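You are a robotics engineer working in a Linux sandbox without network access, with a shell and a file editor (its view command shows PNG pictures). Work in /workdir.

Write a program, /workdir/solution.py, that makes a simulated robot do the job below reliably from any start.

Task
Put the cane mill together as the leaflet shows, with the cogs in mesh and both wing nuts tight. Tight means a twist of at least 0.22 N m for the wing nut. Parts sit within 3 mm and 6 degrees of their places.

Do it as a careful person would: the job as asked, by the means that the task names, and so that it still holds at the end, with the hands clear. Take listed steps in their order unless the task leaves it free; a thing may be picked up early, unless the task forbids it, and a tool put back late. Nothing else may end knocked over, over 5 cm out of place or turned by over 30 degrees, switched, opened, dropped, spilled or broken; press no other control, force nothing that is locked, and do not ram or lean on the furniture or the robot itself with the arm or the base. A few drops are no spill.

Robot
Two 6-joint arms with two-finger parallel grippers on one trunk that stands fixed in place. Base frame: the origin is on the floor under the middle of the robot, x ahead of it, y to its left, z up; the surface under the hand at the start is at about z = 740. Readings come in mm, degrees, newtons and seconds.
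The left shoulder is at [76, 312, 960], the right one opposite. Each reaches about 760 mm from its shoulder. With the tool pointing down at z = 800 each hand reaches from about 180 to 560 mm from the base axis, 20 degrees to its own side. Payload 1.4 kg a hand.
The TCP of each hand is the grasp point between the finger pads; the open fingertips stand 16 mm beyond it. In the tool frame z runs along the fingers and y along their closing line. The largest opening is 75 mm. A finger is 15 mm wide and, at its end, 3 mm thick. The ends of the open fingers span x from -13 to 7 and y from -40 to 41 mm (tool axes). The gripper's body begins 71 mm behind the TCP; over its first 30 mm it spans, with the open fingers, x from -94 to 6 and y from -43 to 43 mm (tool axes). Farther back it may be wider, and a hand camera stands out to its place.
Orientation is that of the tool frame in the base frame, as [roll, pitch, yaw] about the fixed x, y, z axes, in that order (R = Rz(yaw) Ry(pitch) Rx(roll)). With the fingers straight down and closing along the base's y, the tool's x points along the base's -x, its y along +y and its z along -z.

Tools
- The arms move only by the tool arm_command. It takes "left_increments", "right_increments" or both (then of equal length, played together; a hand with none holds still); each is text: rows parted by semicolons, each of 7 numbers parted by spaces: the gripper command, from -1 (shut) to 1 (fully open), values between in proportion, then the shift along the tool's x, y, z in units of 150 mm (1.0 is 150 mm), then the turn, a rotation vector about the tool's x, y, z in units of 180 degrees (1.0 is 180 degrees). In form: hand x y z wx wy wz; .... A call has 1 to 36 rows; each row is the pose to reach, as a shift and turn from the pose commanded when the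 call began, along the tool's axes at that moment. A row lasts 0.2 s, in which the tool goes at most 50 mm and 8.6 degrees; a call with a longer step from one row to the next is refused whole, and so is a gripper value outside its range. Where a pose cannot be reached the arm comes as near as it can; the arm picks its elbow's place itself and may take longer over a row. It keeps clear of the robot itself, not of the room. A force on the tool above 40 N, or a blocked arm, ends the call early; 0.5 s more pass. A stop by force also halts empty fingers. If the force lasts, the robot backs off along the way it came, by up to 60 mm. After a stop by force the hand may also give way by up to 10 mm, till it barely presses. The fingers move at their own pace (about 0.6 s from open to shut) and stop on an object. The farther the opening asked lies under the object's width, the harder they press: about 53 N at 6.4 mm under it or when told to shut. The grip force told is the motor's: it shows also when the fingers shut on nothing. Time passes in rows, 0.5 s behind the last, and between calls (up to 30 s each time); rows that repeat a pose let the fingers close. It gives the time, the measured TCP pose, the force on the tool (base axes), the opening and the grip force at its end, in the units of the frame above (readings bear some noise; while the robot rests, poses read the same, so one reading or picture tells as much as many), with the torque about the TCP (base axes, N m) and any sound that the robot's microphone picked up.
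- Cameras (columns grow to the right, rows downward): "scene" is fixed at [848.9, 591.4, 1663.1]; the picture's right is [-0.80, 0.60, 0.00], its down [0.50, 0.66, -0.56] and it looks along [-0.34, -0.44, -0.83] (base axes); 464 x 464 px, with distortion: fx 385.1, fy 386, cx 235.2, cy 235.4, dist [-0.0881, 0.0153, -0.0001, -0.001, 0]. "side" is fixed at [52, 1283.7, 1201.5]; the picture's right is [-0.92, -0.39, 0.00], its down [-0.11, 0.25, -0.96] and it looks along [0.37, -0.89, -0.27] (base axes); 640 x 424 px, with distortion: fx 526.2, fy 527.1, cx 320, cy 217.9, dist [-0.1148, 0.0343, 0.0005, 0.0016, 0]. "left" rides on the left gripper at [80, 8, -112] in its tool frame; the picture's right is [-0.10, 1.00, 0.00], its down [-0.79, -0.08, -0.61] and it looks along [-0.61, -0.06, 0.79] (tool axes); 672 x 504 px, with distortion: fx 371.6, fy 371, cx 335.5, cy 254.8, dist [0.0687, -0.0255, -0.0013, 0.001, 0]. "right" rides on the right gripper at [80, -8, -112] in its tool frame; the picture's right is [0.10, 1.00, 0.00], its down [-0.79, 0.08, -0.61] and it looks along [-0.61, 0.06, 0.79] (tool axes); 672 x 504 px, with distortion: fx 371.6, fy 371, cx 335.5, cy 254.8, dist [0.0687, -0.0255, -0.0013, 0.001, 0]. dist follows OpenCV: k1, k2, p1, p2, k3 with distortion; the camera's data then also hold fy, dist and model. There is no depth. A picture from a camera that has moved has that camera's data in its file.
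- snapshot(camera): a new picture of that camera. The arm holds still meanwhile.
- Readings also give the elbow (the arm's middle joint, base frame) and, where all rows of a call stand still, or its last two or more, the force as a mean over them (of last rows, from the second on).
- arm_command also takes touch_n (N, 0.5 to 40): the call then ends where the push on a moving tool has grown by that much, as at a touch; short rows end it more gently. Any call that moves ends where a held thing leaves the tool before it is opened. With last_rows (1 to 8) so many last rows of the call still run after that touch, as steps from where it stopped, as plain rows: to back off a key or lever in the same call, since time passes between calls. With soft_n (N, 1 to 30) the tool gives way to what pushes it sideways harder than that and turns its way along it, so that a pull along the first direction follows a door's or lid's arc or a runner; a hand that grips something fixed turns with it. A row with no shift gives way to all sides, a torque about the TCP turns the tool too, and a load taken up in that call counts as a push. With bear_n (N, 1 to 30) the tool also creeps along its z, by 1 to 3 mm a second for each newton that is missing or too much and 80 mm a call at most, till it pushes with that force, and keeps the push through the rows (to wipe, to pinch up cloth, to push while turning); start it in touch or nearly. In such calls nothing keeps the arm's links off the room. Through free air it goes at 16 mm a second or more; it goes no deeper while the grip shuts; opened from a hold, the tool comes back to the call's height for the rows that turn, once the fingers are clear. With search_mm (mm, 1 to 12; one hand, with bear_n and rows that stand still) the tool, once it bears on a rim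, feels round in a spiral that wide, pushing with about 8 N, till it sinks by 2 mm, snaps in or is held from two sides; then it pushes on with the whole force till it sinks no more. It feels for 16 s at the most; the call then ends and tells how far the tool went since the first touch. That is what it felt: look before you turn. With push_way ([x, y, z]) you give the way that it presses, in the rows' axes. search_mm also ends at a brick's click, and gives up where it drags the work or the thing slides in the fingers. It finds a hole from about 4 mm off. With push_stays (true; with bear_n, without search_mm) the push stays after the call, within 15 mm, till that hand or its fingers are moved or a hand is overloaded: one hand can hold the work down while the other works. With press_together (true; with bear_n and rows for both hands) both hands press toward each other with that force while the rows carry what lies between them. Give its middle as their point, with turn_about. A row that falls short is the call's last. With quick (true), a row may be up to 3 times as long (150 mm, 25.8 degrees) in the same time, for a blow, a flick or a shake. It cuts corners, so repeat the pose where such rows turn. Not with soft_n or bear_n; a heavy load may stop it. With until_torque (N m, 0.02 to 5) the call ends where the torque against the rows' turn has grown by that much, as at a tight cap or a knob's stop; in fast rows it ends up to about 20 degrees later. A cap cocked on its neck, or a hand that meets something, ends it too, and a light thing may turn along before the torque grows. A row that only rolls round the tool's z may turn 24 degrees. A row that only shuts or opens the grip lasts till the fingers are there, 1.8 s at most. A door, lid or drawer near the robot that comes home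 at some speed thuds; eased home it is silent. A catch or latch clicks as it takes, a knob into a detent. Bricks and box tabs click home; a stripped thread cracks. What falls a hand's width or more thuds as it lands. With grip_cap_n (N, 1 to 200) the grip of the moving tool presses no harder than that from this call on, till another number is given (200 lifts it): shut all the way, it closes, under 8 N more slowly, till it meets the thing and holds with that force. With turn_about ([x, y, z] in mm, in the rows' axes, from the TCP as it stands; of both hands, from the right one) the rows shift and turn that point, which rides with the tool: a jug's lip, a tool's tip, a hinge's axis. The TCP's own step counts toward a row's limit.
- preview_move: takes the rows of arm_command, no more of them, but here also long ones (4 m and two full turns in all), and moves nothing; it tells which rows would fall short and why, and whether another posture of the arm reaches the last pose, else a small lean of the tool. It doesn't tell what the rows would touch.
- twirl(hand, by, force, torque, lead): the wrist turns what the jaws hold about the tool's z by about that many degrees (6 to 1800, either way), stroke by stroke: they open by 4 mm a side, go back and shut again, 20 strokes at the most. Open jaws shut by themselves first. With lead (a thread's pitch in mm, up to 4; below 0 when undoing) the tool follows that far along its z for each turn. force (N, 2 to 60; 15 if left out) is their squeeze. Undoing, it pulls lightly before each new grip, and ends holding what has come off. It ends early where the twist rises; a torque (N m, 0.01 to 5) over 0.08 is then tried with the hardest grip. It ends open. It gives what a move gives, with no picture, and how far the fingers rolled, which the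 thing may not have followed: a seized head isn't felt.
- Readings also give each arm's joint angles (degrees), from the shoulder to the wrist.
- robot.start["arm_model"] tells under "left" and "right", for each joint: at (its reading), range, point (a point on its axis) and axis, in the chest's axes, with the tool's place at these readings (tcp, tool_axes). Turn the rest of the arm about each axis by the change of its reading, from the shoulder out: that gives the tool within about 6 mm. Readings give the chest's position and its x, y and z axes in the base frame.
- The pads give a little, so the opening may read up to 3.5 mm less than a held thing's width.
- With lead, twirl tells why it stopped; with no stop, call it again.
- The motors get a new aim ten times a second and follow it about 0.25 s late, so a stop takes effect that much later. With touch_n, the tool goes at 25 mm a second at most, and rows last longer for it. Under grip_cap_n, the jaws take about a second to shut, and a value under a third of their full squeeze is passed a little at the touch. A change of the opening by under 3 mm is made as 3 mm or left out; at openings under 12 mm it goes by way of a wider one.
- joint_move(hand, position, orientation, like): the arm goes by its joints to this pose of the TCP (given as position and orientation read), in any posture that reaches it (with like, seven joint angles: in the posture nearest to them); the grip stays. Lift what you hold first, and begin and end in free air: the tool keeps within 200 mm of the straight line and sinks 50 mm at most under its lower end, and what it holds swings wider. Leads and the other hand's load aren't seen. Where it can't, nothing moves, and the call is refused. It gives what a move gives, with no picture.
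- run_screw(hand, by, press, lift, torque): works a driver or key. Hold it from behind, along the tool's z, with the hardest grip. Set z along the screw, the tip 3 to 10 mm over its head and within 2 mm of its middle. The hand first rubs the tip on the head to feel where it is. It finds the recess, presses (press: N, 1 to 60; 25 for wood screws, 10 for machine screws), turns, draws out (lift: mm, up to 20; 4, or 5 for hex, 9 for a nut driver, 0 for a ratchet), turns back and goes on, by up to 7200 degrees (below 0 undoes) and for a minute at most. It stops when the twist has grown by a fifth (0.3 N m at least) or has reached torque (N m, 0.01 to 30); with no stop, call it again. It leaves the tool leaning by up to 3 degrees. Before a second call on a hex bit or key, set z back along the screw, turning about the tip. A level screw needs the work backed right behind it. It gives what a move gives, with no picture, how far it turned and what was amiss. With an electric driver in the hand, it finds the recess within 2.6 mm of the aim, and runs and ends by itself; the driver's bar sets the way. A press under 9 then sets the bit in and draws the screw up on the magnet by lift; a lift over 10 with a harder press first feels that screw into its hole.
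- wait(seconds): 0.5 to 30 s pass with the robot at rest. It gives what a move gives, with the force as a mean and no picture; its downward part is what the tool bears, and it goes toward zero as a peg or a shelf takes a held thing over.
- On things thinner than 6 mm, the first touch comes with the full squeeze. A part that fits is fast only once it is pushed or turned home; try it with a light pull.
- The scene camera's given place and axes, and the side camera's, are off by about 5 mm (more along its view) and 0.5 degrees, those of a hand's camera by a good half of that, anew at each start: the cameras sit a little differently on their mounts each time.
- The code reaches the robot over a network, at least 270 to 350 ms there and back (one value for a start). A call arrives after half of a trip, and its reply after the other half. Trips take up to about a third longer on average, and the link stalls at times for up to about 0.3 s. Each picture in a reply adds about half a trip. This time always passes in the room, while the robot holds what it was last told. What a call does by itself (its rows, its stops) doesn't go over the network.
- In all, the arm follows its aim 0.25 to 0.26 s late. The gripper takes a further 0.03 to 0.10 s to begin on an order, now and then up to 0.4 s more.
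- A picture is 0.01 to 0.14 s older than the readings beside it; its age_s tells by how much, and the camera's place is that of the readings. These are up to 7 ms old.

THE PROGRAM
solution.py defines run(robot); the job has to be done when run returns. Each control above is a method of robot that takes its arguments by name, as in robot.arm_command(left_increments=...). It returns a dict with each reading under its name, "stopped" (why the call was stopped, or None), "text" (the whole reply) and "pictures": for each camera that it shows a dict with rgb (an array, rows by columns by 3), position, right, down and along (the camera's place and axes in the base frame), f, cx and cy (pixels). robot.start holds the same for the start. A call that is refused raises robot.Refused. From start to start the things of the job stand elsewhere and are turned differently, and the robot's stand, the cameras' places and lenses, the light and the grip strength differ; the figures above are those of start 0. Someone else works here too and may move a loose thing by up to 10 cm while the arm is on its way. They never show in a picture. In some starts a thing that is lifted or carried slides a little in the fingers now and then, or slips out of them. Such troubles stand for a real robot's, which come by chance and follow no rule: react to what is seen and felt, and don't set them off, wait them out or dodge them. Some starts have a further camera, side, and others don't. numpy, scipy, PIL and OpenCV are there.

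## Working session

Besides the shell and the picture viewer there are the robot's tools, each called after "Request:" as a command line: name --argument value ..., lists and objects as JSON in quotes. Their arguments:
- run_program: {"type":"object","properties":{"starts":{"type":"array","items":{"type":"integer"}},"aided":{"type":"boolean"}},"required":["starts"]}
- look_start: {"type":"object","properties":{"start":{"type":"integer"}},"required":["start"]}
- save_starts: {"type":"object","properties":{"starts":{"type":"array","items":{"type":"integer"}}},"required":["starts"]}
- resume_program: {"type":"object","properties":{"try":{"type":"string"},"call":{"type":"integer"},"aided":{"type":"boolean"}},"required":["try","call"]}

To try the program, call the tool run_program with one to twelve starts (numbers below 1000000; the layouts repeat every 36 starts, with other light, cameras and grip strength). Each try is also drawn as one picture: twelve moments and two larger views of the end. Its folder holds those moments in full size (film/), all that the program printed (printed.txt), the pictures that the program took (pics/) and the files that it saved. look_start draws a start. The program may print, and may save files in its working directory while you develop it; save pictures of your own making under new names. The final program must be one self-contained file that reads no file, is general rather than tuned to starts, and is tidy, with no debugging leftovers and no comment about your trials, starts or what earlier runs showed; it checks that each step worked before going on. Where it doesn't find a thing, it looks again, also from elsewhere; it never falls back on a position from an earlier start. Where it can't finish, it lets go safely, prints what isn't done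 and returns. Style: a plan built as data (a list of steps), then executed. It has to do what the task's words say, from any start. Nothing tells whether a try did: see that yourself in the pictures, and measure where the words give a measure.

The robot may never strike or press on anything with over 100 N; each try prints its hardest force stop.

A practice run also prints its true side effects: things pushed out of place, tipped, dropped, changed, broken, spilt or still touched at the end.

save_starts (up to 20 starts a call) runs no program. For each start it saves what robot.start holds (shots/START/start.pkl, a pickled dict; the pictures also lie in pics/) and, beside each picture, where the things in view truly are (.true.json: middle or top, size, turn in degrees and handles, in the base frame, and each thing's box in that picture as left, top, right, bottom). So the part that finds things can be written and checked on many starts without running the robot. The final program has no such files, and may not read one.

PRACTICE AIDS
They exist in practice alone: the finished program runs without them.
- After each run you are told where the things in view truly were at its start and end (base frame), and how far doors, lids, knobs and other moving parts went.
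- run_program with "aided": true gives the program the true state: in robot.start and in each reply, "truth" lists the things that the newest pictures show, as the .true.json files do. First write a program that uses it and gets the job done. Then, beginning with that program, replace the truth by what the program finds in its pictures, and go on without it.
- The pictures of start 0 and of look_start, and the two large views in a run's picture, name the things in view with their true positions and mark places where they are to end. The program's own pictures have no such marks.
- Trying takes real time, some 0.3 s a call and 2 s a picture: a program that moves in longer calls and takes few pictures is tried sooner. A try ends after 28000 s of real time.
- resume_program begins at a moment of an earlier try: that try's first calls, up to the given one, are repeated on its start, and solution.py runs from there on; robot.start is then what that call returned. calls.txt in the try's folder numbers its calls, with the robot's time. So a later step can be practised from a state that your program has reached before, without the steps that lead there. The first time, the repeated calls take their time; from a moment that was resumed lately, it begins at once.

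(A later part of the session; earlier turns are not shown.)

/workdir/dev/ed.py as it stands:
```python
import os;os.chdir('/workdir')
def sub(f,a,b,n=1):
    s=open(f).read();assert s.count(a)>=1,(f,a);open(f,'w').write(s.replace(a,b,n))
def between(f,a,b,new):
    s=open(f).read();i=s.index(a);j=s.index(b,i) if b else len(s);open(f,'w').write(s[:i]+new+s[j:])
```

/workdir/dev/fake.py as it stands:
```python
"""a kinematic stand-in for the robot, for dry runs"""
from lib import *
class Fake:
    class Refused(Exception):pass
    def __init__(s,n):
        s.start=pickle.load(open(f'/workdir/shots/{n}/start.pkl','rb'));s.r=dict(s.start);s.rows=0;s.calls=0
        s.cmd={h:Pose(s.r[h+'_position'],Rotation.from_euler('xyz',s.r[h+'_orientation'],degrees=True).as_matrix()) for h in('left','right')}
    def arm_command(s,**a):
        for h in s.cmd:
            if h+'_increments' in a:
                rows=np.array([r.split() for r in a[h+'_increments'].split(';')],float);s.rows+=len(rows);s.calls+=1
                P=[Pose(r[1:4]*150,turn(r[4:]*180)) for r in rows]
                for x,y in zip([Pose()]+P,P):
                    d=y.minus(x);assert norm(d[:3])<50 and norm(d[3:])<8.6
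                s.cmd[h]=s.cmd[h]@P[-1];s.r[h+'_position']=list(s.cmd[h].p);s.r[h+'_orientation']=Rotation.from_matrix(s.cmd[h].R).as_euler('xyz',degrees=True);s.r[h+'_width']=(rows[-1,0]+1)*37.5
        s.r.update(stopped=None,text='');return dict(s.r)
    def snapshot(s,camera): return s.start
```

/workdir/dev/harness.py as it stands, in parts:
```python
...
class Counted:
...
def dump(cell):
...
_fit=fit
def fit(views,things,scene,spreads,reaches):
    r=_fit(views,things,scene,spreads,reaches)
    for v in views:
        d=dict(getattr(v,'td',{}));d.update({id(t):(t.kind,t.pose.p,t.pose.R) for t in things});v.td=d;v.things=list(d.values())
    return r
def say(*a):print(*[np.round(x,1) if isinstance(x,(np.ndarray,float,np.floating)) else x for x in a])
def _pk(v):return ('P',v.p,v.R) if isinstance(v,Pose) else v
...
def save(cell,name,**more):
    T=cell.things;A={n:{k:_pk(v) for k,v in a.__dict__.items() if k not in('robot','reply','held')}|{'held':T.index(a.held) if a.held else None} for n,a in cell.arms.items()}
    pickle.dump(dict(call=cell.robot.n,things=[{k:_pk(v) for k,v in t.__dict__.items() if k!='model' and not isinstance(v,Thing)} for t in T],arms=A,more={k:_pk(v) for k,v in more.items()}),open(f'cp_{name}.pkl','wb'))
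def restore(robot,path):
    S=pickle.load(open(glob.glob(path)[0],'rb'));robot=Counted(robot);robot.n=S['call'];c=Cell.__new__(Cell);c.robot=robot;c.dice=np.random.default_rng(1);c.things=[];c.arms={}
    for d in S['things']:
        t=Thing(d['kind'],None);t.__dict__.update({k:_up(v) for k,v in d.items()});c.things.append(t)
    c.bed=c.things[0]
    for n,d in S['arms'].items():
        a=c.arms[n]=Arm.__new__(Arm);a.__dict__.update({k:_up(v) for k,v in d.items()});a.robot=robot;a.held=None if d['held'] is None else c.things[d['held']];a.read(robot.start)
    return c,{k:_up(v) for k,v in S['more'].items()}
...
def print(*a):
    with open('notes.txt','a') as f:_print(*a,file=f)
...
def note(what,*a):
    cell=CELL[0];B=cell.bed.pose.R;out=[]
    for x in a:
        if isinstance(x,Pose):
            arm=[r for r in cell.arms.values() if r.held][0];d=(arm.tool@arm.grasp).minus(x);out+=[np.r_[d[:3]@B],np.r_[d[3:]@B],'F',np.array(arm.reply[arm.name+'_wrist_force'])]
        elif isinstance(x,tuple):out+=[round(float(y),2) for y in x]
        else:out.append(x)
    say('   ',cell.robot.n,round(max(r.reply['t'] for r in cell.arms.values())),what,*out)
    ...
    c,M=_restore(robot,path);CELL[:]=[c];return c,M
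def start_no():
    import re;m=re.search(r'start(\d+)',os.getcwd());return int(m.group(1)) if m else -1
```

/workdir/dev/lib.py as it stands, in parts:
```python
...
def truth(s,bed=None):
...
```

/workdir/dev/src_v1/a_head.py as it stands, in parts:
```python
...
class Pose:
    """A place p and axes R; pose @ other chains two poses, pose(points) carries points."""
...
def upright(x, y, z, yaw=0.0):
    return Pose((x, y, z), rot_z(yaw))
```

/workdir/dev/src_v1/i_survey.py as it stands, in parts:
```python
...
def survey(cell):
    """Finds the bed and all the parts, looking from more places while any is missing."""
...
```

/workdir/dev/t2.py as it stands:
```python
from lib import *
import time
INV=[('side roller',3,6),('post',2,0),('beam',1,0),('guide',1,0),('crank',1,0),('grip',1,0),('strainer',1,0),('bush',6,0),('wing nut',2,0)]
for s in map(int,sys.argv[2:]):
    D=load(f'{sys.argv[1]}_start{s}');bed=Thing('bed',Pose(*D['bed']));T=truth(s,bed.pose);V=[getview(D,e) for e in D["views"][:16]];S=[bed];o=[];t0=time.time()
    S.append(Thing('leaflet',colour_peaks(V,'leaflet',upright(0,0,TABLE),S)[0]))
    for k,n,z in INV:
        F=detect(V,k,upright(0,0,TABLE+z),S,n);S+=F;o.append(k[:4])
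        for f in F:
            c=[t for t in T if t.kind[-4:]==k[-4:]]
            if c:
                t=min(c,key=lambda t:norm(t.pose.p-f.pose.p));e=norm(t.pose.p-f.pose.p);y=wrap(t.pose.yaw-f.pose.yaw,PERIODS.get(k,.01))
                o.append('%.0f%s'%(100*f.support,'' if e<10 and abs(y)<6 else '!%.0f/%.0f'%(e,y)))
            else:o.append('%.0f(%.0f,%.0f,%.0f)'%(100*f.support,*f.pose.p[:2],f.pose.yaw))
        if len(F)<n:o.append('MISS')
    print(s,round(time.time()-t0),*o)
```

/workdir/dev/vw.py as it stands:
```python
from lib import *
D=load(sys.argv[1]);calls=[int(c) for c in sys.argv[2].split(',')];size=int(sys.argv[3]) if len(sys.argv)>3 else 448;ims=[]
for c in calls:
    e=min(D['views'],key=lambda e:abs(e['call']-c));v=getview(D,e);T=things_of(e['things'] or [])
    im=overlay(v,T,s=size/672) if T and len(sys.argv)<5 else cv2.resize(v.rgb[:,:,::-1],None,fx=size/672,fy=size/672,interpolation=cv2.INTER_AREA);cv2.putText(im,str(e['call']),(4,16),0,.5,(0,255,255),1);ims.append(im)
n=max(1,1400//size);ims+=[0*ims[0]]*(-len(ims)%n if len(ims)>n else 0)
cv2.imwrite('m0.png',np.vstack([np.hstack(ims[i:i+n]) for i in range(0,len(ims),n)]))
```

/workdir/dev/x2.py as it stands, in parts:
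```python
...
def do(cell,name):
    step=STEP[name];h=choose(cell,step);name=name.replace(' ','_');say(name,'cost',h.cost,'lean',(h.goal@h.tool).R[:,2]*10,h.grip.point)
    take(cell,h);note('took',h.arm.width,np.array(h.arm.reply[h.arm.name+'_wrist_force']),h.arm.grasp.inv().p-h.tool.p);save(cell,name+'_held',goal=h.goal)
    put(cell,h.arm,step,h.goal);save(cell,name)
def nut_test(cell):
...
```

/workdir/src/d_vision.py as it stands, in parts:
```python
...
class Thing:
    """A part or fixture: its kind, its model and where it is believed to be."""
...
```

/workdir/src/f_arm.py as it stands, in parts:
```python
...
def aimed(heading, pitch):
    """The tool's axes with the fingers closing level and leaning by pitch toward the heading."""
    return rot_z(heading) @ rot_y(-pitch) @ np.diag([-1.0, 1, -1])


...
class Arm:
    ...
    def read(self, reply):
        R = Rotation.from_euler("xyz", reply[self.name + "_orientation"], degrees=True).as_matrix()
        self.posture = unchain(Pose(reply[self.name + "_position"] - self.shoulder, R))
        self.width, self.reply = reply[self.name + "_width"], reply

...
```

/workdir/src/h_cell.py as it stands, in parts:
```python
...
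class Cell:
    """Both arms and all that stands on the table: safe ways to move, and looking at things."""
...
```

Request:
run_program --starts '[13,33,4,30,2,9]'

```text
start 13: the program crashed; ended at 135 s after 50 calls; force stops 0; side effects: yd mill nut2 is still touched; picture: runs/020_start13/film.png
truly, at the start (base frame, mm): brass bush middle [376.0, 385.0, 749.0], turned -125.0 degrees; brass bush middle [565.0, 346.0, 749.0], turned -100.0 degrees; brass bush middle [658.0, 354.0, 749.0], turned -71.0 degrees; brass bush middle [435.0, 347.0, 749.0], turned -55.0 degrees; brass bush middle [470.0, 431.0, 749.0], turned -102.0 degrees; brass bush middle [504.0, 346.0, 749.0], turned -99.0 degrees; long drive roller middle [515.0, 240.0, 819.0], turned -112.0 degrees; side roller middle [434.0, 273.0, 803.0], turned -112.0 degrees; side roller middle [597.0, 207.0, 803.0], turned -112.0 degrees; mill post middle [401.0, 459.0, 781.0], turned -99.0 degrees; mill post middle [562.0, 465.0, 781.0], turned -93.0 degrees; green top beam middle [533.0, -151.0, 749.0], turned -5.0 degrees; cane guide middle [648.0, -287.0, 771.0], turned -109.0 degrees; juice strainer middle [509.0, -333.0, 752.0], turned -79.0 degrees; red crank middle [469.0, -262.0, 761.0], turned 6.0 degrees; crank grip middle [662.0, -395.0, 763.0], turned -69.0 degrees
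truly, at the end (base frame, mm): brass bush middle [376.0, 385.0, 749.0], turned -125.0 degrees; brass bush middle [565.0, 346.0, 749.0], turned -100.0 degrees; brass bush middle [658.0, 354.0, 749.0], turned -71.0 degrees; brass bush middle [435.0, 347.0, 749.0], turned -55.0 degrees; brass bush middle [470.0, 431.0, 749.0], turned -102.0 degrees; brass bush middle [504.0, 346.0, 749.0], turned -99.0 degrees; long drive roller middle [515.0, 240.0, 819.0], turned -112.0 degrees; side roller middle [434.0, 273.0, 803.0], turned -112.0 degrees; side roller middle [597.0, 207.0, 803.0], turned -112.0 degrees; mill post middle [401.0, 459.0, 781.0], turned -99.0 degrees; mill post middle [562.0, 465.0, 781.0], turned -93.0 degrees; green top beam middle [533.0, -151.0, 749.0], turned -5.0 degrees; cane guide middle [648.0, -287.0, 771.0], turned -109.0 degrees; juice strainer middle [509.0, -333.0, 752.0], turned -79.0 degrees; red crank middle [469.0, -262.0, 761.0], turned 6.0 degrees; crank grip middle [662.0, -395.0, 763.0], turned -69.0 degrees
Traceback (most recent call last):
  File "solution.py", line 6, in run
    if s in (13,33):nut_test(cell)
                    ~~~~~~~~^^^^^^
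  File "<string>", line 15, in nut_test
  File "/workdir/src/k_put.py", line 80, in bring
    cell.look(arm)
    ~~~~~~~~~^^^^^
  File "/workdir/src/h_cell.py", line 188, in look
    fit(views, marks, self.things, cameras, (8, 6, 4, 3, 2, 1.5), held)
    ~~~^^^^^^^^^^^^^^^^^^^^^^^^^^^^^^^^^^^^^^^^^^^^^^^^^^^^^^^^^^^^^^^^
TypeError: fit() takes 5 positional arguments but 6 were given

start 33: the program crashed; ended at 139 s after 50 calls; force stops 0; side effects: yd mill nut2 is still touched; picture: runs/020_start33/film.png
truly, at the start (base frame, mm): brass bush middle [381.0, 360.0, 749.0], turned -115.0 degrees; brass bush middle [478.0, 365.0, 749.0], turned -66.0 degrees; brass bush middle [629.0, 372.0, 749.0], turned -102.0 degrees; brass bush middle [351.0, 434.0, 749.0], turned -58.0 degrees; brass bush middle [436.0, 442.0, 749.0], turned -121.0 degrees; brass bush middle [679.0, 414.0, 749.0], turned -90.0 degrees; long drive roller middle [485.0, 250.0, 819.0], turned -106.0 degrees; side roller middle [400.0, 274.0, 803.0], turned -106.0 degrees; side roller middle [570.0, 226.0, 803.0], turned -106.0 degrees; mill post middle [516.0, 527.0, 781.0], turned -119.0 degrees; mill post middle [509.0, 435.0, 781.0], turned -80.0 degrees; green top beam middle [513.0, -162.0, 749.0], turned -3.0 degrees; cane guide middle [618.0, -322.0, 771.0], turned -116.0 degrees; juice strainer middle [533.0, -335.0, 752.0], turned -121.0 degrees; red crank middle [558.0, -237.0, 761.0], turned -15.0 degrees; crank grip middle [474.0, -313.0, 763.0], turned -95.0 degrees
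truly, at the end (base frame, mm): brass bush middle [381.0, 360.0, 749.0], turned -115.0 degrees; brass bush middle [478.0, 365.0, 749.0], turned -66.0 degrees; brass bush middle [629.0, 372.0, 749.0], turned -102.0 degrees; brass bush middle [351.0, 434.0, 749.0], turned -58.0 degrees; brass bush middle [436.0, 442.0, 749.0], turned -121.0 degrees; brass bush middle [679.0, 414.0, 749.0], turned -90.0 degrees; long drive roller middle [485.0, 250.0, 819.0], turned -106.0 degrees; side roller middle [400.0, 274.0, 803.0], turned -106.0 degrees; side roller middle [570.0, 226.0, 803.0], turned -106.0 degrees; mill post middle [516.0, 527.0, 781.0], turned -119.0 degrees; mill post middle [509.0, 435.0, 781.0], turned -80.0 degrees; green top beam middle [513.0, -162.0, 749.0], turned -3.0 degrees; cane guide middle [618.0, -322.0, 771.0], turned -116.0 degrees; juice strainer middle [533.0, -335.0, 752.0], turned -121.0 degrees; red crank middle [558.0, -237.0, 761.0], turned -15.0 degrees; crank grip middle [474.0, -313.0, 763.0], turned -95.0 degrees
Traceback (most recent call last):
  File "solution.py", line 6, in run
    if s in (13,33):nut_test(cell)
                    ~~~~~~~~^^^^^^
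  File "<string>", line 15, in nut_test
  File "/workdir/src/k_put.py", line 80, in bring
    cell.look(arm)
    ~~~~~~~~~^^^^^
  File "/workdir/src/h_cell.py", line 188, in look
    fit(views, marks, self.things, cameras, (8, 6, 4, 3, 2, 1.5), held)
    ~~~^^^^^^^^^^^^^^^^^^^^^^^^^^^^^^^^^^^^^^^^^^^^^^^^^^^^^^^^^^^^^^^^
TypeError: fit() takes 5 positional arguments but 6 were given

start 4: the program crashed; ended at 139 s after 50 calls; force stops 0; side effects: yd mill strainer is still touched; picture: runs/020_start4/film.png
truly, at the start (base frame, mm): brass bush middle [409.0, 351.0, 749.0], turned -99.0 degrees; brass bush middle [527.0, 360.0, 749.0], turned -101.0 degrees; brass bush middle [621.0, 356.0, 749.0], turned -74.0 degrees; brass bush middle [402.0, 412.0, 749.0], turned -64.0 degrees; brass bush middle [457.0, 397.0, 749.0], turned -107.0 degrees; brass bush middle [560.0, 429.0, 749.0], turned -62.0 degrees; long drive roller middle [549.0, 258.0, 819.0], turned -75.0 degrees; side roller middle [464.0, 235.0, 803.0], turned -75.0 degrees; side roller middle [634.0, 280.0, 803.0], turned -75.0 degrees; mill post middle [474.0, 482.0, 781.0], turned -95.0 degrees; mill post middle [570.0, 497.0, 781.0], turned -116.0 degrees; green top beam middle [531.0, -147.0, 749.0], turned 3.0 degrees; cane guide middle [702.0, -256.0, 771.0], turned -67.0 degrees; juice strainer middle [578.0, -287.0, 752.0], turned -64.0 degrees; red crank middle [550.0, -217.0, 761.0], turned 1.0 degrees; crank grip middle [428.0, -364.0, 763.0], turned -104.0 degrees
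truly, at the end (base frame, mm): brass bush middle [409.0, 351.0, 749.0], turned -99.0 degrees; brass bush middle [527.0, 360.0, 749.0], turned -101.0 degrees; brass bush middle [621.0, 356.0, 749.0], turned -74.0 degrees; brass bush middle [402.0, 412.0, 749.0], turned -64.0 degrees; brass bush middle [457.0, 397.0, 749.0], turned -107.0 degrees; brass bush middle [560.0, 429.0, 749.0], turned -62.0 degrees; long drive roller middle [549.0, 258.0, 819.0], turned -75.0 degrees; side roller middle [464.0, 235.0, 803.0], turned -75.0 degrees; side roller middle [634.0, 280.0, 803.0], turned -75.0 degrees; mill post middle [474.0, 482.0, 781.0], turned -95.0 degrees; mill post middle [570.0, 497.0, 781.0], turned -116.0 degrees; green top beam middle [531.0, -147.0, 749.0], turned 3.0 degrees; cane guide middle [702.0, -256.0, 771.0], turned -67.0 degrees; juice strainer middle [466.0, 85.0, 807.0], turned -23.0 degrees; red crank middle [550.0, -217.0, 761.0], turned 1.0 degrees; crank grip middle [428.0, -364.0, 763.0], turned -104.0 degrees
Traceback (most recent call last):
  File "solution.py", line 8, in run
    for step in PLAN[:3] if s==4 else [PLAN[4],PLAN[5],PLAN[10]] if s in(30,2) else [PLAN[3],PLAN[6],PLAN[9]]:do(cell,step.name)
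                                                                                                              ~~^^^^^^^^^^^^^^^^
  File "<string>", line 10, in do
  File "/workdir/src/k_put.py", line 91, in put
    bring(cell, arm, step, seat)
    ~~~~~^^^^^^^^^^^^^^^^^^^^^^^
  File "/workdir/src/k_put.py", line 80, in bring
    cell.look(arm)
    ~~~~~~~~~^^^^^
  File "/workdir/src/h_cell.py", line 188, in look
    fit(views, marks, self.things, cameras, (8, 6, 4, 3, 2, 1.5), held)
    ~~~^^^^^^^^^^^^^^^^^^^^^^^^^^^^^^^^^^^^^^^^^^^^^^^^^^^^^^^^^^^^^^^^
TypeError: fit() takes 5 positional arguments but 6 were given

start 30: the program crashed; ended at 134 s after 50 calls; force stops 0; side effects: yd mill post1 is still touched; picture: runs/020_start30/film.png
truly, at the start (base frame, mm): brass bush middle [497.0, 352.0, 749.0], turned -57.0 degrees; brass bush middle [578.0, 307.0, 749.0], turned -99.0 degrees; brass bush middle [552.0, 374.0, 749.0], turned -78.0 degrees; brass bush middle [410.0, 443.0, 749.0], turned -125.0 degrees; brass bush middle [625.0, 331.0, 749.0], turned -92.0 degrees; brass bush middle [673.0, 424.0, 749.0], turned -52.0 degrees; long drive roller middle [488.0, 235.0, 819.0], turned -90.0 degrees; side roller middle [400.0, 235.0, 803.0], turned -90.0 degrees; side roller middle [576.0, 235.0, 803.0], turned -90.0 degrees; mill post middle [524.0, 496.0, 781.0], turned -115.0 degrees; mill post middle [576.0, 426.0, 781.0], turned -90.0 degrees; green top beam middle [557.0, -154.0, 749.0], turned -7.0 degrees; cane guide middle [718.0, -244.0, 771.0], turned -80.0 degrees; juice strainer middle [498.0, -367.0, 752.0], turned -62.0 degrees; red crank middle [565.0, -266.0, 761.0], turned 1.0 degrees; crank grip middle [683.0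, -368.0, 763.0], turned -57.0 degrees
truly, at the end (base frame, mm): brass bush middle [497.0, 352.0, 749.0], turned -57.0 degrees; brass bush middle [578.0, 307.0, 749.0], turned -99.0 degrees; brass bush middle [552.0, 374.0, 749.0], turned -78.0 degrees; brass bush middle [410.0, 443.0, 749.0], turned -125.0 degrees; brass bush middle [625.0, 331.0, 749.0], turned -92.0 degrees; brass bush middle [673.0, 424.0, 749.0], turned -52.0 degrees; long drive roller middle [488.0, 235.0, 819.0], turned -90.0 degrees; side roller middle [400.0, 235.0, 803.0], turned -90.0 degrees; side roller middle [576.0, 235.0, 803.0], turned -90.0 degrees; mill post middle [521.0, -72.0, 952.0], turned 180.0 degrees; mill post middle [576.0, 426.0, 781.0], turned -90.0 degrees; green top beam middle [557.0, -154.0, 749.0], turned -7.0 degrees; cane guide middle [718.0, -244.0, 771.0], turned -80.0 degrees; juice strainer middle [498.0, -367.0, 752.0], turned -62.0 degrees; red crank middle [565.0, -266.0, 761.0], turned 1.0 degrees; crank grip middle [683.0, -368.0, 763.0], turned -57.0 degrees
Traceback (most recent call last):
  File "solution.py", line 8, in run
    for step in PLAN[:3] if s==4 else [PLAN[4],PLAN[5],PLAN[10]] if s in(30,2) else [PLAN[3],PLAN[6],PLAN[9]]:do(cell,step.name)
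                                                                                                              ~~^^^^^^^^^^^^^^^^
  File "<string>", line 10, in do
  File "/workdir/src/k_put.py", line 91, in put
    bring(cell, arm, step, seat)
    ~~~~~^^^^^^^^^^^^^^^^^^^^^^^
  File "/workdir/src/k_put.py", line 80, in bring
    cell.look(arm)
    ~~~~~~~~~^^^^^
  File "/workdir/src/h_cell.py", line 188, in look
    fit(views, marks, self.things, cameras, (8, 6, 4, 3, 2, 1.5), held)
    ~~~^^^^^^^^^^^^^^^^^^^^^^^^^^^^^^^^^^^^^^^^^^^^^^^^^^^^^^^^^^^^^^^^
TypeError: fit() takes 5 positional arguments but 6 were given

start 2: the program ran to its end; ended at 70 s after 34 calls; force stops 0; side effects: none; picture: runs/020_start2/film.png
truly, at the start (base frame, mm): brass bush middle [412.0, 325.0, 749.0], turned -62.0 degrees; brass bush middle [599.0, 292.0, 749.0], turned -82.0 degrees; brass bush middle [503.0, 325.0, 749.0], turned -119.0 degrees; brass bush middle [447.0, 408.0, 749.0], turned -97.0 degrees; brass bush middle [649.0, 369.0, 749.0], turned -60.0 degrees; brass bush middle [710.0, 300.0, 749.0], turned -51.0 degrees; long drive roller middle [520.0, 228.0, 819.0], turned -89.0 degrees; side roller middle [432.0, 227.0, 803.0], turned -89.0 degrees; side roller middle [608.0, 229.0, 803.0], turned -89.0 degrees; mill post middle [411.0, 485.0, 781.0], turned -108.0 degrees; mill post middle [562.0, 356.0, 781.0], turned -119.0 degrees; green top beam middle [506.0, -161.0, 749.0], turned 6.0 degrees; cane guide middle [719.0, -352.0, 771.0], turned -86.0 degrees; juice strainer middle [562.0, -351.0, 752.0], turned -95.0 degrees; red crank middle [576.0, -241.0, 761.0], turned 14.0 degrees; crank grip middle [460.0, -299.0, 763.0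], turned -96.0 degrees
truly, at the end (base frame, mm): brass bush middle [412.0, 325.0, 749.0], turned -62.0 degrees; brass bush middle [599.0, 292.0, 749.0], turned -82.0 degrees; brass bush middle [503.0, 325.0, 749.0], turned -119.0 degrees; brass bush middle [447.0, 408.0, 749.0], turned -97.0 degrees; brass bush middle [649.0, 369.0, 749.0], turned -60.0 degrees; brass bush middle [710.0, 300.0, 749.0], turned -51.0 degrees; long drive roller middle [520.0, 228.0, 819.0], turned -89.0 degrees; side roller middle [432.0, 227.0, 803.0], turned -89.0 degrees; side roller middle [608.0, 229.0, 803.0], turned -89.0 degrees; mill post middle [411.0, 485.0, 781.0], turned -108.0 degrees; mill post middle [562.0, 356.0, 781.0], turned -119.0 degrees; green top beam middle [506.0, -161.0, 749.0], turned 6.0 degrees; cane guide middle [719.0, -352.0, 771.0], turned -86.0 degrees; juice strainer middle [562.0, -351.0, 752.0], turned -95.0 degrees; red crank middle [576.0, -241.0, 761.0], turned 14.0 degrees; crank grip middle [460.0, -299.0, 763.0], turned -96.0 degrees

start 9: the program crashed; ended at 134 s after 49 calls; force stops 0; side effects: yd mill bush4 is still touched; picture: runs/020_start9/film.png
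truly, at the start (base frame, mm): brass bush middle [371.0, 321.0, 749.0], turned -69.0 degrees; brass bush middle [641.0, 245.0, 749.0], turned -86.0 degrees; brass bush middle [638.0, 337.0, 749.0], turned -99.0 degrees; brass bush middle [446.0, 381.0, 749.0], turned -114.0 degrees; brass bush middle [570.0, 366.0, 749.0], turned -128.0 degrees; brass bush middle [740.0, 399.0, 749.0], turned -123.0 degrees; long drive roller middle [480.0, 246.0, 819.0], turned -86.0 degrees; side roller middle [392.0, 240.0, 803.0], turned -86.0 degrees; side roller middle [567.0, 253.0, 803.0], turned -86.0 degrees; mill post middle [376.0, 509.0, 781.0], turned -78.0 degrees; mill post middle [592.0, 463.0, 781.0], turned -84.0 degrees; green top beam middle [461.0, -179.0, 749.0], turned -1.0 degrees; cane guide middle [663.0, -344.0, 771.0], turned -105.0 degrees; juice strainer middle [594.0, -328.0, 752.0], turned -82.0 degrees; red crank middle [473.0, -250.0, 761.0], turned 8.0 degrees; crank grip middle [513.0, -360.0, 763.0], turned -57.0 degrees
truly, at the end (base frame, mm): brass bush middle [371.0, 321.0, 749.0], turned -69.0 degrees; brass bush middle [641.0, 245.0, 749.0], turned -86.0 degrees; brass bush middle [638.0, 337.0, 749.0], turned -99.0 degrees; brass bush middle [522.0, -11.0, 820.0], turned -145.0 degrees; brass bush middle [570.0, 366.0, 749.0], turned -128.0 degrees; brass bush middle [740.0, 399.0, 749.0], turned -123.0 degrees; long drive roller middle [480.0, 246.0, 819.0], turned -86.0 degrees; side roller middle [392.0, 240.0, 803.0], turned -86.0 degrees; side roller middle [567.0, 253.0, 803.0], turned -86.0 degrees; mill post middle [376.0, 509.0, 781.0], turned -78.0 degrees; mill post middle [592.0, 463.0, 781.0], turned -84.0 degrees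; green top beam middle [461.0, -179.0, 749.0], turned -1.0 degrees; cane guide middle [663.0, -344.0, 771.0], turned -105.0 degrees; juice strainer middle [594.0, -328.0, 752.0], turned -82.0 degrees; red crank middle [473.0, -250.0, 761.0], turned 8.0 degrees; crank grip middle [513.0, -360.0, 763.0], turned -57.0 degrees
Traceback (most recent call last):
  File "solution.py", line 8, in run
    for step in PLAN[:3] if s==4 else [PLAN[4],PLAN[5],PLAN[10]] if s in(30,2) else [PLAN[3],PLAN[6],PLAN[9]]:do(cell,step.name)
                                                                                                              ~~^^^^^^^^^^^^^^^^
  File "<string>", line 10, in do
  File "/workdir/src/k_put.py", line 91, in put
    bring(cell, arm, step, seat)
    ~~~~~^^^^^^^^^^^^^^^^^^^^^^^
  File "/workdir/src/k_put.py", line 80, in bring
    cell.look(arm)
    ~~~~~~~~~^^^^^
  File "/workdir/src/h_cell.py", line 188, in look
    fit(views, marks, self.things, cameras, (8, 6, 4, 3, 2, 1.5), held)
    ~~~^^^^^^^^^^^^^^^^^^^^^^^^^^^^^^^^^^^^^^^^^^^^^^^^^^^^^^^^^^^^^^^^
TypeError: fit() takes 5 positional arguments but 6 were given
```

```bash
cd /workdir/dev; cat ../runs/020_start2/notes.txt; python3 - <<'E'
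from ed import *
sub('dev/harness.py','''def fit(views,things,scene,spreads,reaches):
    r=_fit(views,things,scene,spreads,reaches)''','''def fit(views,things,scene,spreads,reaches,rider=None):
    r=_fit(views,things,scene,spreads,reaches,rider)''')
sub('dev/harness.py',"elif isinstance(x,tuple):out+=","elif isinstance(x,np.ndarray):out.append(x)\n        elif isinstance(x,tuple):out+=")
sub('dev/harness.py',"things=[{k:_pk(v) for k,v in t.__dict__.items()","built={k:T.index(t) for k,t in cell.built.items()},things=[{k:_pk(v) for k,v in t.__dict__.items()")
sub('dev/harness.py',"    c.bed=c.things[0]\n","    c.bed=c.things[0];c.built={k:c.things[i] for k,i in S['built'].items()}\n")
sub('dev/harness.py',"def start_no():","def guarded(cell,f):\n    try:f()\n    except Trouble as t:say('TROUBLE',t,cell.robot.n)\n    except Exception:print(traceback.format_exc())\n    finally:dump(cell)\ndef start_no():")
E
cat > ../solution.py <<'E'
exec(open('/workdir/dev/lib.py').read());exec(open('/workdir/dev/harness.py').read());exec(open('/workdir/dev/x2.py').read())
def run(robot):
    cell=Cell(Counted(robot));s=start_no()
    def f():
        survey(cell);save(cell,'survey')
        if s in (13,33):nut_test(cell)
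        else:
            for step in PLAN[:3] if s==4 else [PLAN[4],PLAN[5],PLAN[10]] if s in(30,3) else [PLAN[3],PLAN[6],PLAN[9]]:do(cell,step.name)
    guarded(cell,f)
E
cat > t6.py <<'E'
from fake import *
os.chdir('/tmp')
exec(open('/workdir/dev/harness.py').read());exec(open('/workdir/dev/x2.py').read());print=_print
c=Cell(Counted(Fake(4)));c.bed=Thing('bed',upright(520,40,774,-90));c.things=[c.bed]+truth(4)+[Thing('wing nut',upright(330,-300-60*k,740,50*k)) for k in (0,1)];L,R=c.arms.values()
for a in (L,R):c.go(a,Pose((370,400*a.side,970),aimed(0,5)))
pin_down=lambda *a:1
_g=Arm.grip
def grip(s,o,**k):_g(s,W[0] if o==0 else o)
Arm.grip=grip;W=[0];_t=take
def take(c,h):W[0]=h.grip.width;_t(c,h)
if sys.argv[1]=='nut':nut_test(c)
else:
    for i in map(int,sys.argv[1:]):do(c,PLAN[i].name)
E
python3 t6.py 3 6 10 2>&1 | tail -22 | cut -c1-150; python3 t6.py nut 2>&1 | tail -5 | cut -c1-150; python3 t2.py 020 2
```

```text
TROUBLE a bush is not to be seen 34
real 128 cpu 27 MB 305
right_lower_bush cost 5.8 lean [ 4.  -1.4 -9.1] (0, 0, 17)
Traceback (most recent call last):
  File "/workdir/dev/t6.py", line 13, in <module>
    for i in map(int,sys.argv[1:]):do(c,PLAN[i].name)
                                   ~~^^^^^^^^^^^^^^^^
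  File "<string>", line 9, in do
  File "/workdir/dev/t6.py", line 10, in take
    def take(c,h):W[0]=h.grip.width;_t(c,h)
                                    ~~^^^^^
  File "/workdir/src/j_grasp.py", line 112, in take
    raise Trouble(f"the {thing.kind} is not where it was")
lib.Trouble: the bush is not where it was
    def take(c,h):W[0]=h.grip.width;_t(c,h)
                                    ~~^^^^^
  File "/workdir/src/j_grasp.py", line 112, in take
    raise Trouble(f"the {thing.kind} is not where it was")
lib.Trouble: the wing nut is not where it was
2 22 side 70 54!5/6 48 post 62 55 beam 86 guid 70 cran 68 grip 56!545/-0 stra 73 bush 69 59 51 50 48 MISS wing 57(420,-354,-88) 56(418,-252,-91)
```

```bash
cd /workdir/dev; sed -i 's/^pin_down=lambda \*a:1/import lib;lib.pin_down=lambda *a:1;lib.fit=lambda *a:0;lib.find_slide=lambda *a:0;lib.note=note/' t6.py; python3 t6.py 3 6 10 2>&1 | tail -12 | cut -c1-150; python3 t6.py nut 2>&1 | tail -5 | cut -c1-150; python3 vw.py 020_start2 8,10,12,14,16,18 448 raw
```

```text
    51 0 aimed 8.8 0.0 [ 8. 18. 79.] [ 4.9 -2.7 -0.1] F [ 0.3 -0.5  1. ]
    52 0 sunk [ 4.9 15.  27.5] [ 1.4 -0.4 -0. ] F [ 0.3 -0.5  1. ]
    53 0 pressed [-15.3 -15.3  -6. ] [-4.5  3.6 -0. ] F [ 0.3 -0.5  1. ]
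    57 0 left [0. 0. 0. 0. 0. 0.] 0.0 113.6 0.0 157.6
beam cost 14.8 lean [ 0.   6.4 -7.7] (85, 0, 11)
    65 0 took 44.0 [-0.2  0.8  0.1] [-2.   0.  -4.7]
    70 0 staged [ 24.8 -35.7  61.6] [0.3 0.4 0.5] F [-0.2  0.8  0.1]
    74 0 looked [ 16.6 -24.1  31.4] [0.9 0.8 0.4] F [-0.2  0.8  0.1]
    77 0 aimed 1.9 0.0 [-1.   3.  64.8] [ 7.9  6.8 -6.9] F [-0.2  0.8  0.1]
    78 0 sunk [ 1.8  1.2 27.2] [ 5.2  4.3 -7.2] F [-0.2  0.8  0.1]
    79 0 pressed [ 13.2 -11.8  -0.5] [ 1.   0.1 -7.6] F [-0.2  0.8  0.1]
    83 0 left [0. 0. 0. 0. 0. 0.] 0.0 134.0 0.0 173.6
   78 over [ 82.5 -38.8 -49. ] yaw 109.2 tilt 5.5 [0.0, 0.0]
    81 0 regripped 16.4 [ -29.5  -38.8 -157. ] [-2.5 -4.9 24.1] F [-0.2  0.8  0.1]
    83 0 turned [ -35.8   -1.2 -180.7] [ -8.3  -7.5 -57.1] F [-0.2  0.8  0.1] [0. 3. 0.]
    84 0 turned [ -14.7   12.1 -202.1] [ -12.4   -7.7 -107.8] F [-0.2  0.8  0.1] [0. 3. 0.]
   88 free [ 97.3  12.1 -94.1] yaw -23.3 tilt 12.5 [0.0, 0.0]
```

View /workdir/dev/m0.png

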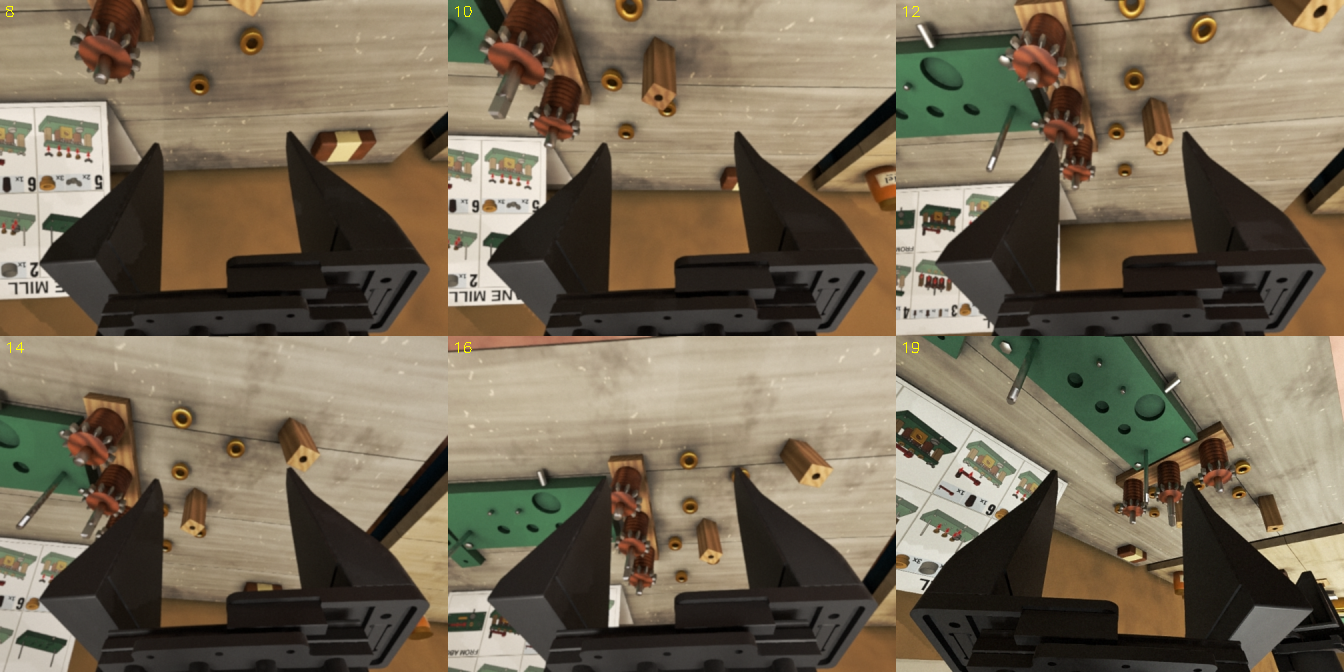

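Request:
run_program --starts '[13,33,4,30,9]'

```text
start 13: the program ran to its end; ended at 177 s after 78 calls; force stops 0; side effects: yd mill nut2 is still touched; picture: runs/021_start13/film.png
truly, at the start (base frame, mm): brass bush middle [376.0, 385.0, 749.0], turned -125.0 degrees; brass bush middle [565.0, 346.0, 749.0], turned -100.0 degrees; brass bush middle [658.0, 354.0, 749.0], turned -71.0 degrees; brass bush middle [435.0, 347.0, 749.0], turned -55.0 degrees; brass bush middle [470.0, 431.0, 749.0], turned -102.0 degrees; brass bush middle [504.0, 346.0, 749.0], turned -99.0 degrees; long drive roller middle [515.0, 240.0, 819.0], turned -112.0 degrees; side roller middle [434.0, 273.0, 803.0], turned -112.0 degrees; side roller middle [597.0, 207.0, 803.0], turned -112.0 degrees; mill post middle [401.0, 459.0, 781.0], turned -99.0 degrees; mill post middle [562.0, 465.0, 781.0], turned -93.0 degrees; green top beam middle [533.0, -151.0, 749.0], turned -5.0 degrees; cane guide middle [648.0, -287.0, 771.0], turned -109.0 degrees; juice strainer middle [509.0, -333.0, 752.0], turned -79.0 degrees; red crank middle [469.0, -262.0, 761.0], turned 6.0 degrees; crank grip middle [662.0, -395.0, 763.0], turned -69.0 degrees
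truly, at the end (base frame, mm): brass bush middle [376.0, 385.0, 749.0], turned -125.0 degrees; brass bush middle [565.0, 346.0, 749.0], turned -100.0 degrees; brass bush middle [658.0, 354.0, 749.0], turned -71.0 degrees; brass bush middle [435.0, 347.0, 749.0], turned -55.0 degrees; brass bush middle [470.0, 431.0, 749.0], turned -102.0 degrees; brass bush middle [504.0, 346.0, 749.0], turned -99.0 degrees; long drive roller middle [515.0, 240.0, 819.0], turned -112.0 degrees; side roller middle [434.0, 273.0, 803.0], turned -112.0 degrees; side roller middle [597.0, 207.0, 803.0], turned -112.0 degrees; mill post middle [401.0, 459.0, 781.0], turned -99.0 degrees; mill post middle [562.0, 465.0, 781.0], turned -93.0 degrees; green top beam middle [533.0, -151.0, 749.0], turned -5.0 degrees; cane guide middle [648.0, -287.0, 771.0], turned -109.0 degrees; juice strainer middle [509.0, -333.0, 752.0], turned -79.0 degrees; red crank middle [469.0, -262.0, 761.0], turned 6.0 degrees; crank grip middle [662.0, -395.0, 763.0], turned -69.0 degrees

start 33: the program ran to its end; ended at 193 s after 80 calls; force stops 1, the hardest at 40 N; side effects: none; picture: runs/021_start33/film.png
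truly, at the start (base frame, mm): brass bush middle [381.0, 360.0, 749.0], turned -115.0 degrees; brass bush middle [478.0, 365.0, 749.0], turned -66.0 degrees; brass bush middle [629.0, 372.0, 749.0], turned -102.0 degrees; brass bush middle [351.0, 434.0, 749.0], turned -58.0 degrees; brass bush middle [436.0, 442.0, 749.0], turned -121.0 degrees; brass bush middle [679.0, 414.0, 749.0], turned -90.0 degrees; long drive roller middle [485.0, 250.0, 819.0], turned -106.0 degrees; side roller middle [400.0, 274.0, 803.0], turned -106.0 degrees; side roller middle [570.0, 226.0, 803.0], turned -106.0 degrees; mill post middle [516.0, 527.0, 781.0], turned -119.0 degrees; mill post middle [509.0, 435.0, 781.0], turned -80.0 degrees; green top beam middle [513.0, -162.0, 749.0], turned -3.0 degrees; cane guide middle [618.0, -322.0, 771.0], turned -116.0 degrees; juice strainer middle [533.0, -335.0, 752.0], turned -121.0 degrees; red crank middle [558.0, -237.0, 761.0], turned -15.0 degrees; crank grip middle [474.0, -313.0, 763.0], turned -95.0 degrees
truly, at the end (base frame, mm): brass bush middle [381.0, 360.0, 749.0], turned -115.0 degrees; brass bush middle [478.0, 365.0, 749.0], turned -66.0 degrees; brass bush middle [629.0, 372.0, 749.0], turned -102.0 degrees; brass bush middle [351.0, 434.0, 749.0], turned -58.0 degrees; brass bush middle [436.0, 442.0, 749.0], turned -121.0 degrees; brass bush middle [679.0, 414.0, 749.0], turned -90.0 degrees; long drive roller middle [485.0, 250.0, 819.0], turned -106.0 degrees; side roller middle [400.0, 274.0, 803.0], turned -106.0 degrees; side roller middle [570.0, 226.0, 803.0], turned -106.0 degrees; mill post middle [516.0, 527.0, 781.0], turned -119.0 degrees; mill post middle [509.0, 435.0, 781.0], turned -80.0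 degrees; green top beam middle [513.0, -162.0, 749.0], turned -3.0 degrees; cane guide middle [618.0, -322.0, 771.0], turned -116.0 degrees; juice strainer middle [533.0, -335.0, 752.0], turned -121.0 degrees; red crank middle [558.0, -237.0, 761.0], turned -15.0 degrees; crank grip middle [474.0, -313.0, 763.0], turned -95.0 degrees

start 4: the program ran to its end; ended at 300 s after 118 calls; force stops 0; side effects: none; picture: runs/021_start4/film.png
truly, at the start (base frame, mm): brass bush middle [409.0, 351.0, 749.0], turned -99.0 degrees; brass bush middle [527.0, 360.0, 749.0], turned -101.0 degrees; brass bush middle [621.0, 356.0, 749.0], turned -74.0 degrees; brass bush middle [402.0, 412.0, 749.0], turned -64.0 degrees; brass bush middle [457.0, 397.0, 749.0], turned -107.0 degrees; brass bush middle [560.0, 429.0, 749.0], turned -62.0 degrees; long drive roller middle [549.0, 258.0, 819.0], turned -75.0 degrees; side roller middle [464.0, 235.0, 803.0], turned -75.0 degrees; side roller middle [634.0, 280.0, 803.0], turned -75.0 degrees; mill post middle [474.0, 482.0, 781.0], turned -95.0 degrees; mill post middle [570.0, 497.0, 781.0], turned -116.0 degrees; green top beam middle [531.0, -147.0, 749.0], turned 3.0 degrees; cane guide middle [702.0, -256.0, 771.0], turned -67.0 degrees; juice strainer middle [578.0, -287.0, 752.0], turned -64.0 degrees; red crank middle [550.0, -217.0, 761.0], turned 1.0 degrees; crank grip middle [428.0, -364.0, 763.0], turned -104.0 degrees
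truly, at the end (base frame, mm): brass bush middle [520.0, 92.0, 773.0], turned -126.0 degrees; brass bush middle [527.0, 360.0, 749.0], turned -101.0 degrees; brass bush middle [621.0, 356.0, 749.0], turned -74.0 degrees; brass bush middle [520.0, 40.0, 773.0], turned -112.0 degrees; brass bush middle [457.0, 397.0, 749.0], turned -107.0 degrees; brass bush middle [560.0, 429.0, 749.0], turned -62.0 degrees; long drive roller middle [549.0, 258.0, 819.0], turned -75.0 degrees; side roller middle [464.0, 235.0, 803.0], turned -75.0 degrees; side roller middle [634.0, 280.0, 803.0], turned -75.0 degrees; mill post middle [474.0, 482.0, 781.0], turned -95.0 degrees; mill post middle [570.0, 497.0, 781.0], turned -116.0 degrees; green top beam middle [531.0, -147.0, 749.0], turned 3.0 degrees; cane guide middle [702.0, -256.0, 771.0], turned -67.0 degrees; juice strainer middle [466.0, 86.0, 776.0], turned -26.0 degrees; red crank middle [550.0, -217.0, 761.0], turned 1.0 degrees; crank grip middle [428.0, -364.0, 763.0], turned -104.0 degrees

start 30: the program ran to its end; ended at 216 s after 90 calls; force stops 0; side effects: none; picture: runs/021_start30/film.png
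truly, at the start (base frame, mm): brass bush middle [497.0, 352.0, 749.0], turned -57.0 degrees; brass bush middle [578.0, 307.0, 749.0], turned -99.0 degrees; brass bush middle [552.0, 374.0, 749.0], turned -78.0 degrees; brass bush middle [410.0, 443.0, 749.0], turned -125.0 degrees; brass bush middle [625.0, 331.0, 749.0], turned -92.0 degrees; brass bush middle [673.0, 424.0, 749.0], turned -52.0 degrees; long drive roller middle [488.0, 235.0, 819.0], turned -90.0 degrees; side roller middle [400.0, 235.0, 803.0], turned -90.0 degrees; side roller middle [576.0, 235.0, 803.0], turned -90.0 degrees; mill post middle [524.0, 496.0, 781.0], turned -115.0 degrees; mill post middle [576.0, 426.0, 781.0], turned -90.0 degrees; green top beam middle [557.0, -154.0, 749.0], turned -7.0 degrees; cane guide middle [718.0, -244.0, 771.0], turned -80.0 degrees; juice strainer middle [498.0, -367.0, 752.0], turned -62.0 degrees; red crank middle [565.0, -266.0, 761.0], turned 1.0 degrees; crank grip middle [683.0, -368.0, 763.0], turned -57.0 degrees
truly, at the end (base frame, mm): brass bush middle [497.0, 352.0, 749.0], turned -57.0 degrees; brass bush middle [578.0, 307.0, 749.0], turned -99.0 degrees; brass bush middle [552.0, 374.0, 749.0], turned -78.0 degrees; brass bush middle [410.0, 443.0, 749.0], turned -125.0 degrees; brass bush middle [625.0, 331.0, 749.0], turned -92.0 degrees; brass bush middle [673.0, 424.0, 749.0], turned -52.0 degrees; long drive roller middle [488.0, 235.0, 819.0], turned -90.0 degrees; side roller middle [400.0, 235.0, 803.0], turned -90.0 degrees; side roller middle [576.0, 235.0, 803.0], turned -90.0 degrees; mill post middle [520.0, -71.0, 815.0], turned -180.0 degrees; mill post middle [519.0, 153.0, 815.0], turned -90.0 degrees;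 green top beam middle [557.0, -154.0, 749.0], turned -7.0 degrees; cane guide middle [718.0, -244.0, 771.0], turned -80.0 degrees; juice strainer middle [498.0, -367.0, 752.0], turned -62.0 degrees; red crank middle [565.0, -266.0, 761.0], turned 1.0 degrees; crank grip middle [683.0, -368.0, 763.0], turned -57.0 degrees

start 9: the program ran to its end; ended at 121 s after 45 calls; force stops 0; side effects: none; picture: runs/021_start9/film.png
truly, at the start (base frame, mm): brass bush middle [371.0, 321.0, 749.0], turned -69.0 degrees; brass bush middle [641.0, 245.0, 749.0], turned -86.0 degrees; brass bush middle [638.0, 337.0, 749.0], turned -99.0 degrees; brass bush middle [446.0, 381.0, 749.0], turned -114.0 degrees; brass bush middle [570.0, 366.0, 749.0], turned -128.0 degrees; brass bush middle [740.0, 399.0, 749.0], turned -123.0 degrees; long drive roller middle [480.0, 246.0, 819.0], turned -86.0 degrees; side roller middle [392.0, 240.0, 803.0], turned -86.0 degrees; side roller middle [567.0, 253.0, 803.0], turned -86.0 degrees; mill post middle [376.0, 509.0, 781.0], turned -78.0 degrees; mill post middle [592.0, 463.0, 781.0], turned -84.0 degrees; green top beam middle [461.0, -179.0, 749.0], turned -1.0 degrees; cane guide middle [663.0, -344.0, 771.0], turned -105.0 degrees; juice strainer middle [594.0, -328.0, 752.0], turned -82.0 degrees; red crank middle [473.0, -250.0, 761.0], turned 8.0 degrees; crank grip middle [513.0, -360.0, 763.0], turned -57.0 degrees
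truly, at the end (base frame, mm): brass bush middle [371.0, 321.0, 749.0], turned -69.0 degrees; brass bush middle [641.0, 245.0, 749.0], turned -86.0 degrees; brass bush middle [638.0, 337.0, 749.0], turned -99.0 degrees; brass bush middle [445.0, 379.0, 749.0], turned -123.0 degrees; brass bush middle [570.0, 366.0, 749.0], turned -128.0 degrees; brass bush middle [740.0, 399.0, 749.0], turned -123.0 degrees; long drive roller middle [480.0, 246.0, 819.0], turned -86.0 degrees; side roller middle [392.0, 240.0, 803.0], turned -86.0 degrees; side roller middle [567.0, 253.0, 803.0], turned -86.0 degrees; mill post middle [376.0, 509.0, 781.0], turned -78.0 degrees; mill post middle [592.0, 463.0, 781.0], turned -84.0 degrees; green top beam middle [461.0, -179.0, 749.0], turned -1.0 degrees; cane guide middle [663.0, -344.0, 771.0], turned -105.0 degrees; juice strainer middle [594.0, -328.0, 752.0], turned -82.0 degrees; red crank middle [473.0, -250.0, 761.0], turned 8.0 degrees; crank grip middle [513.0, -360.0, 763.0], turned -57.0 degrees
```

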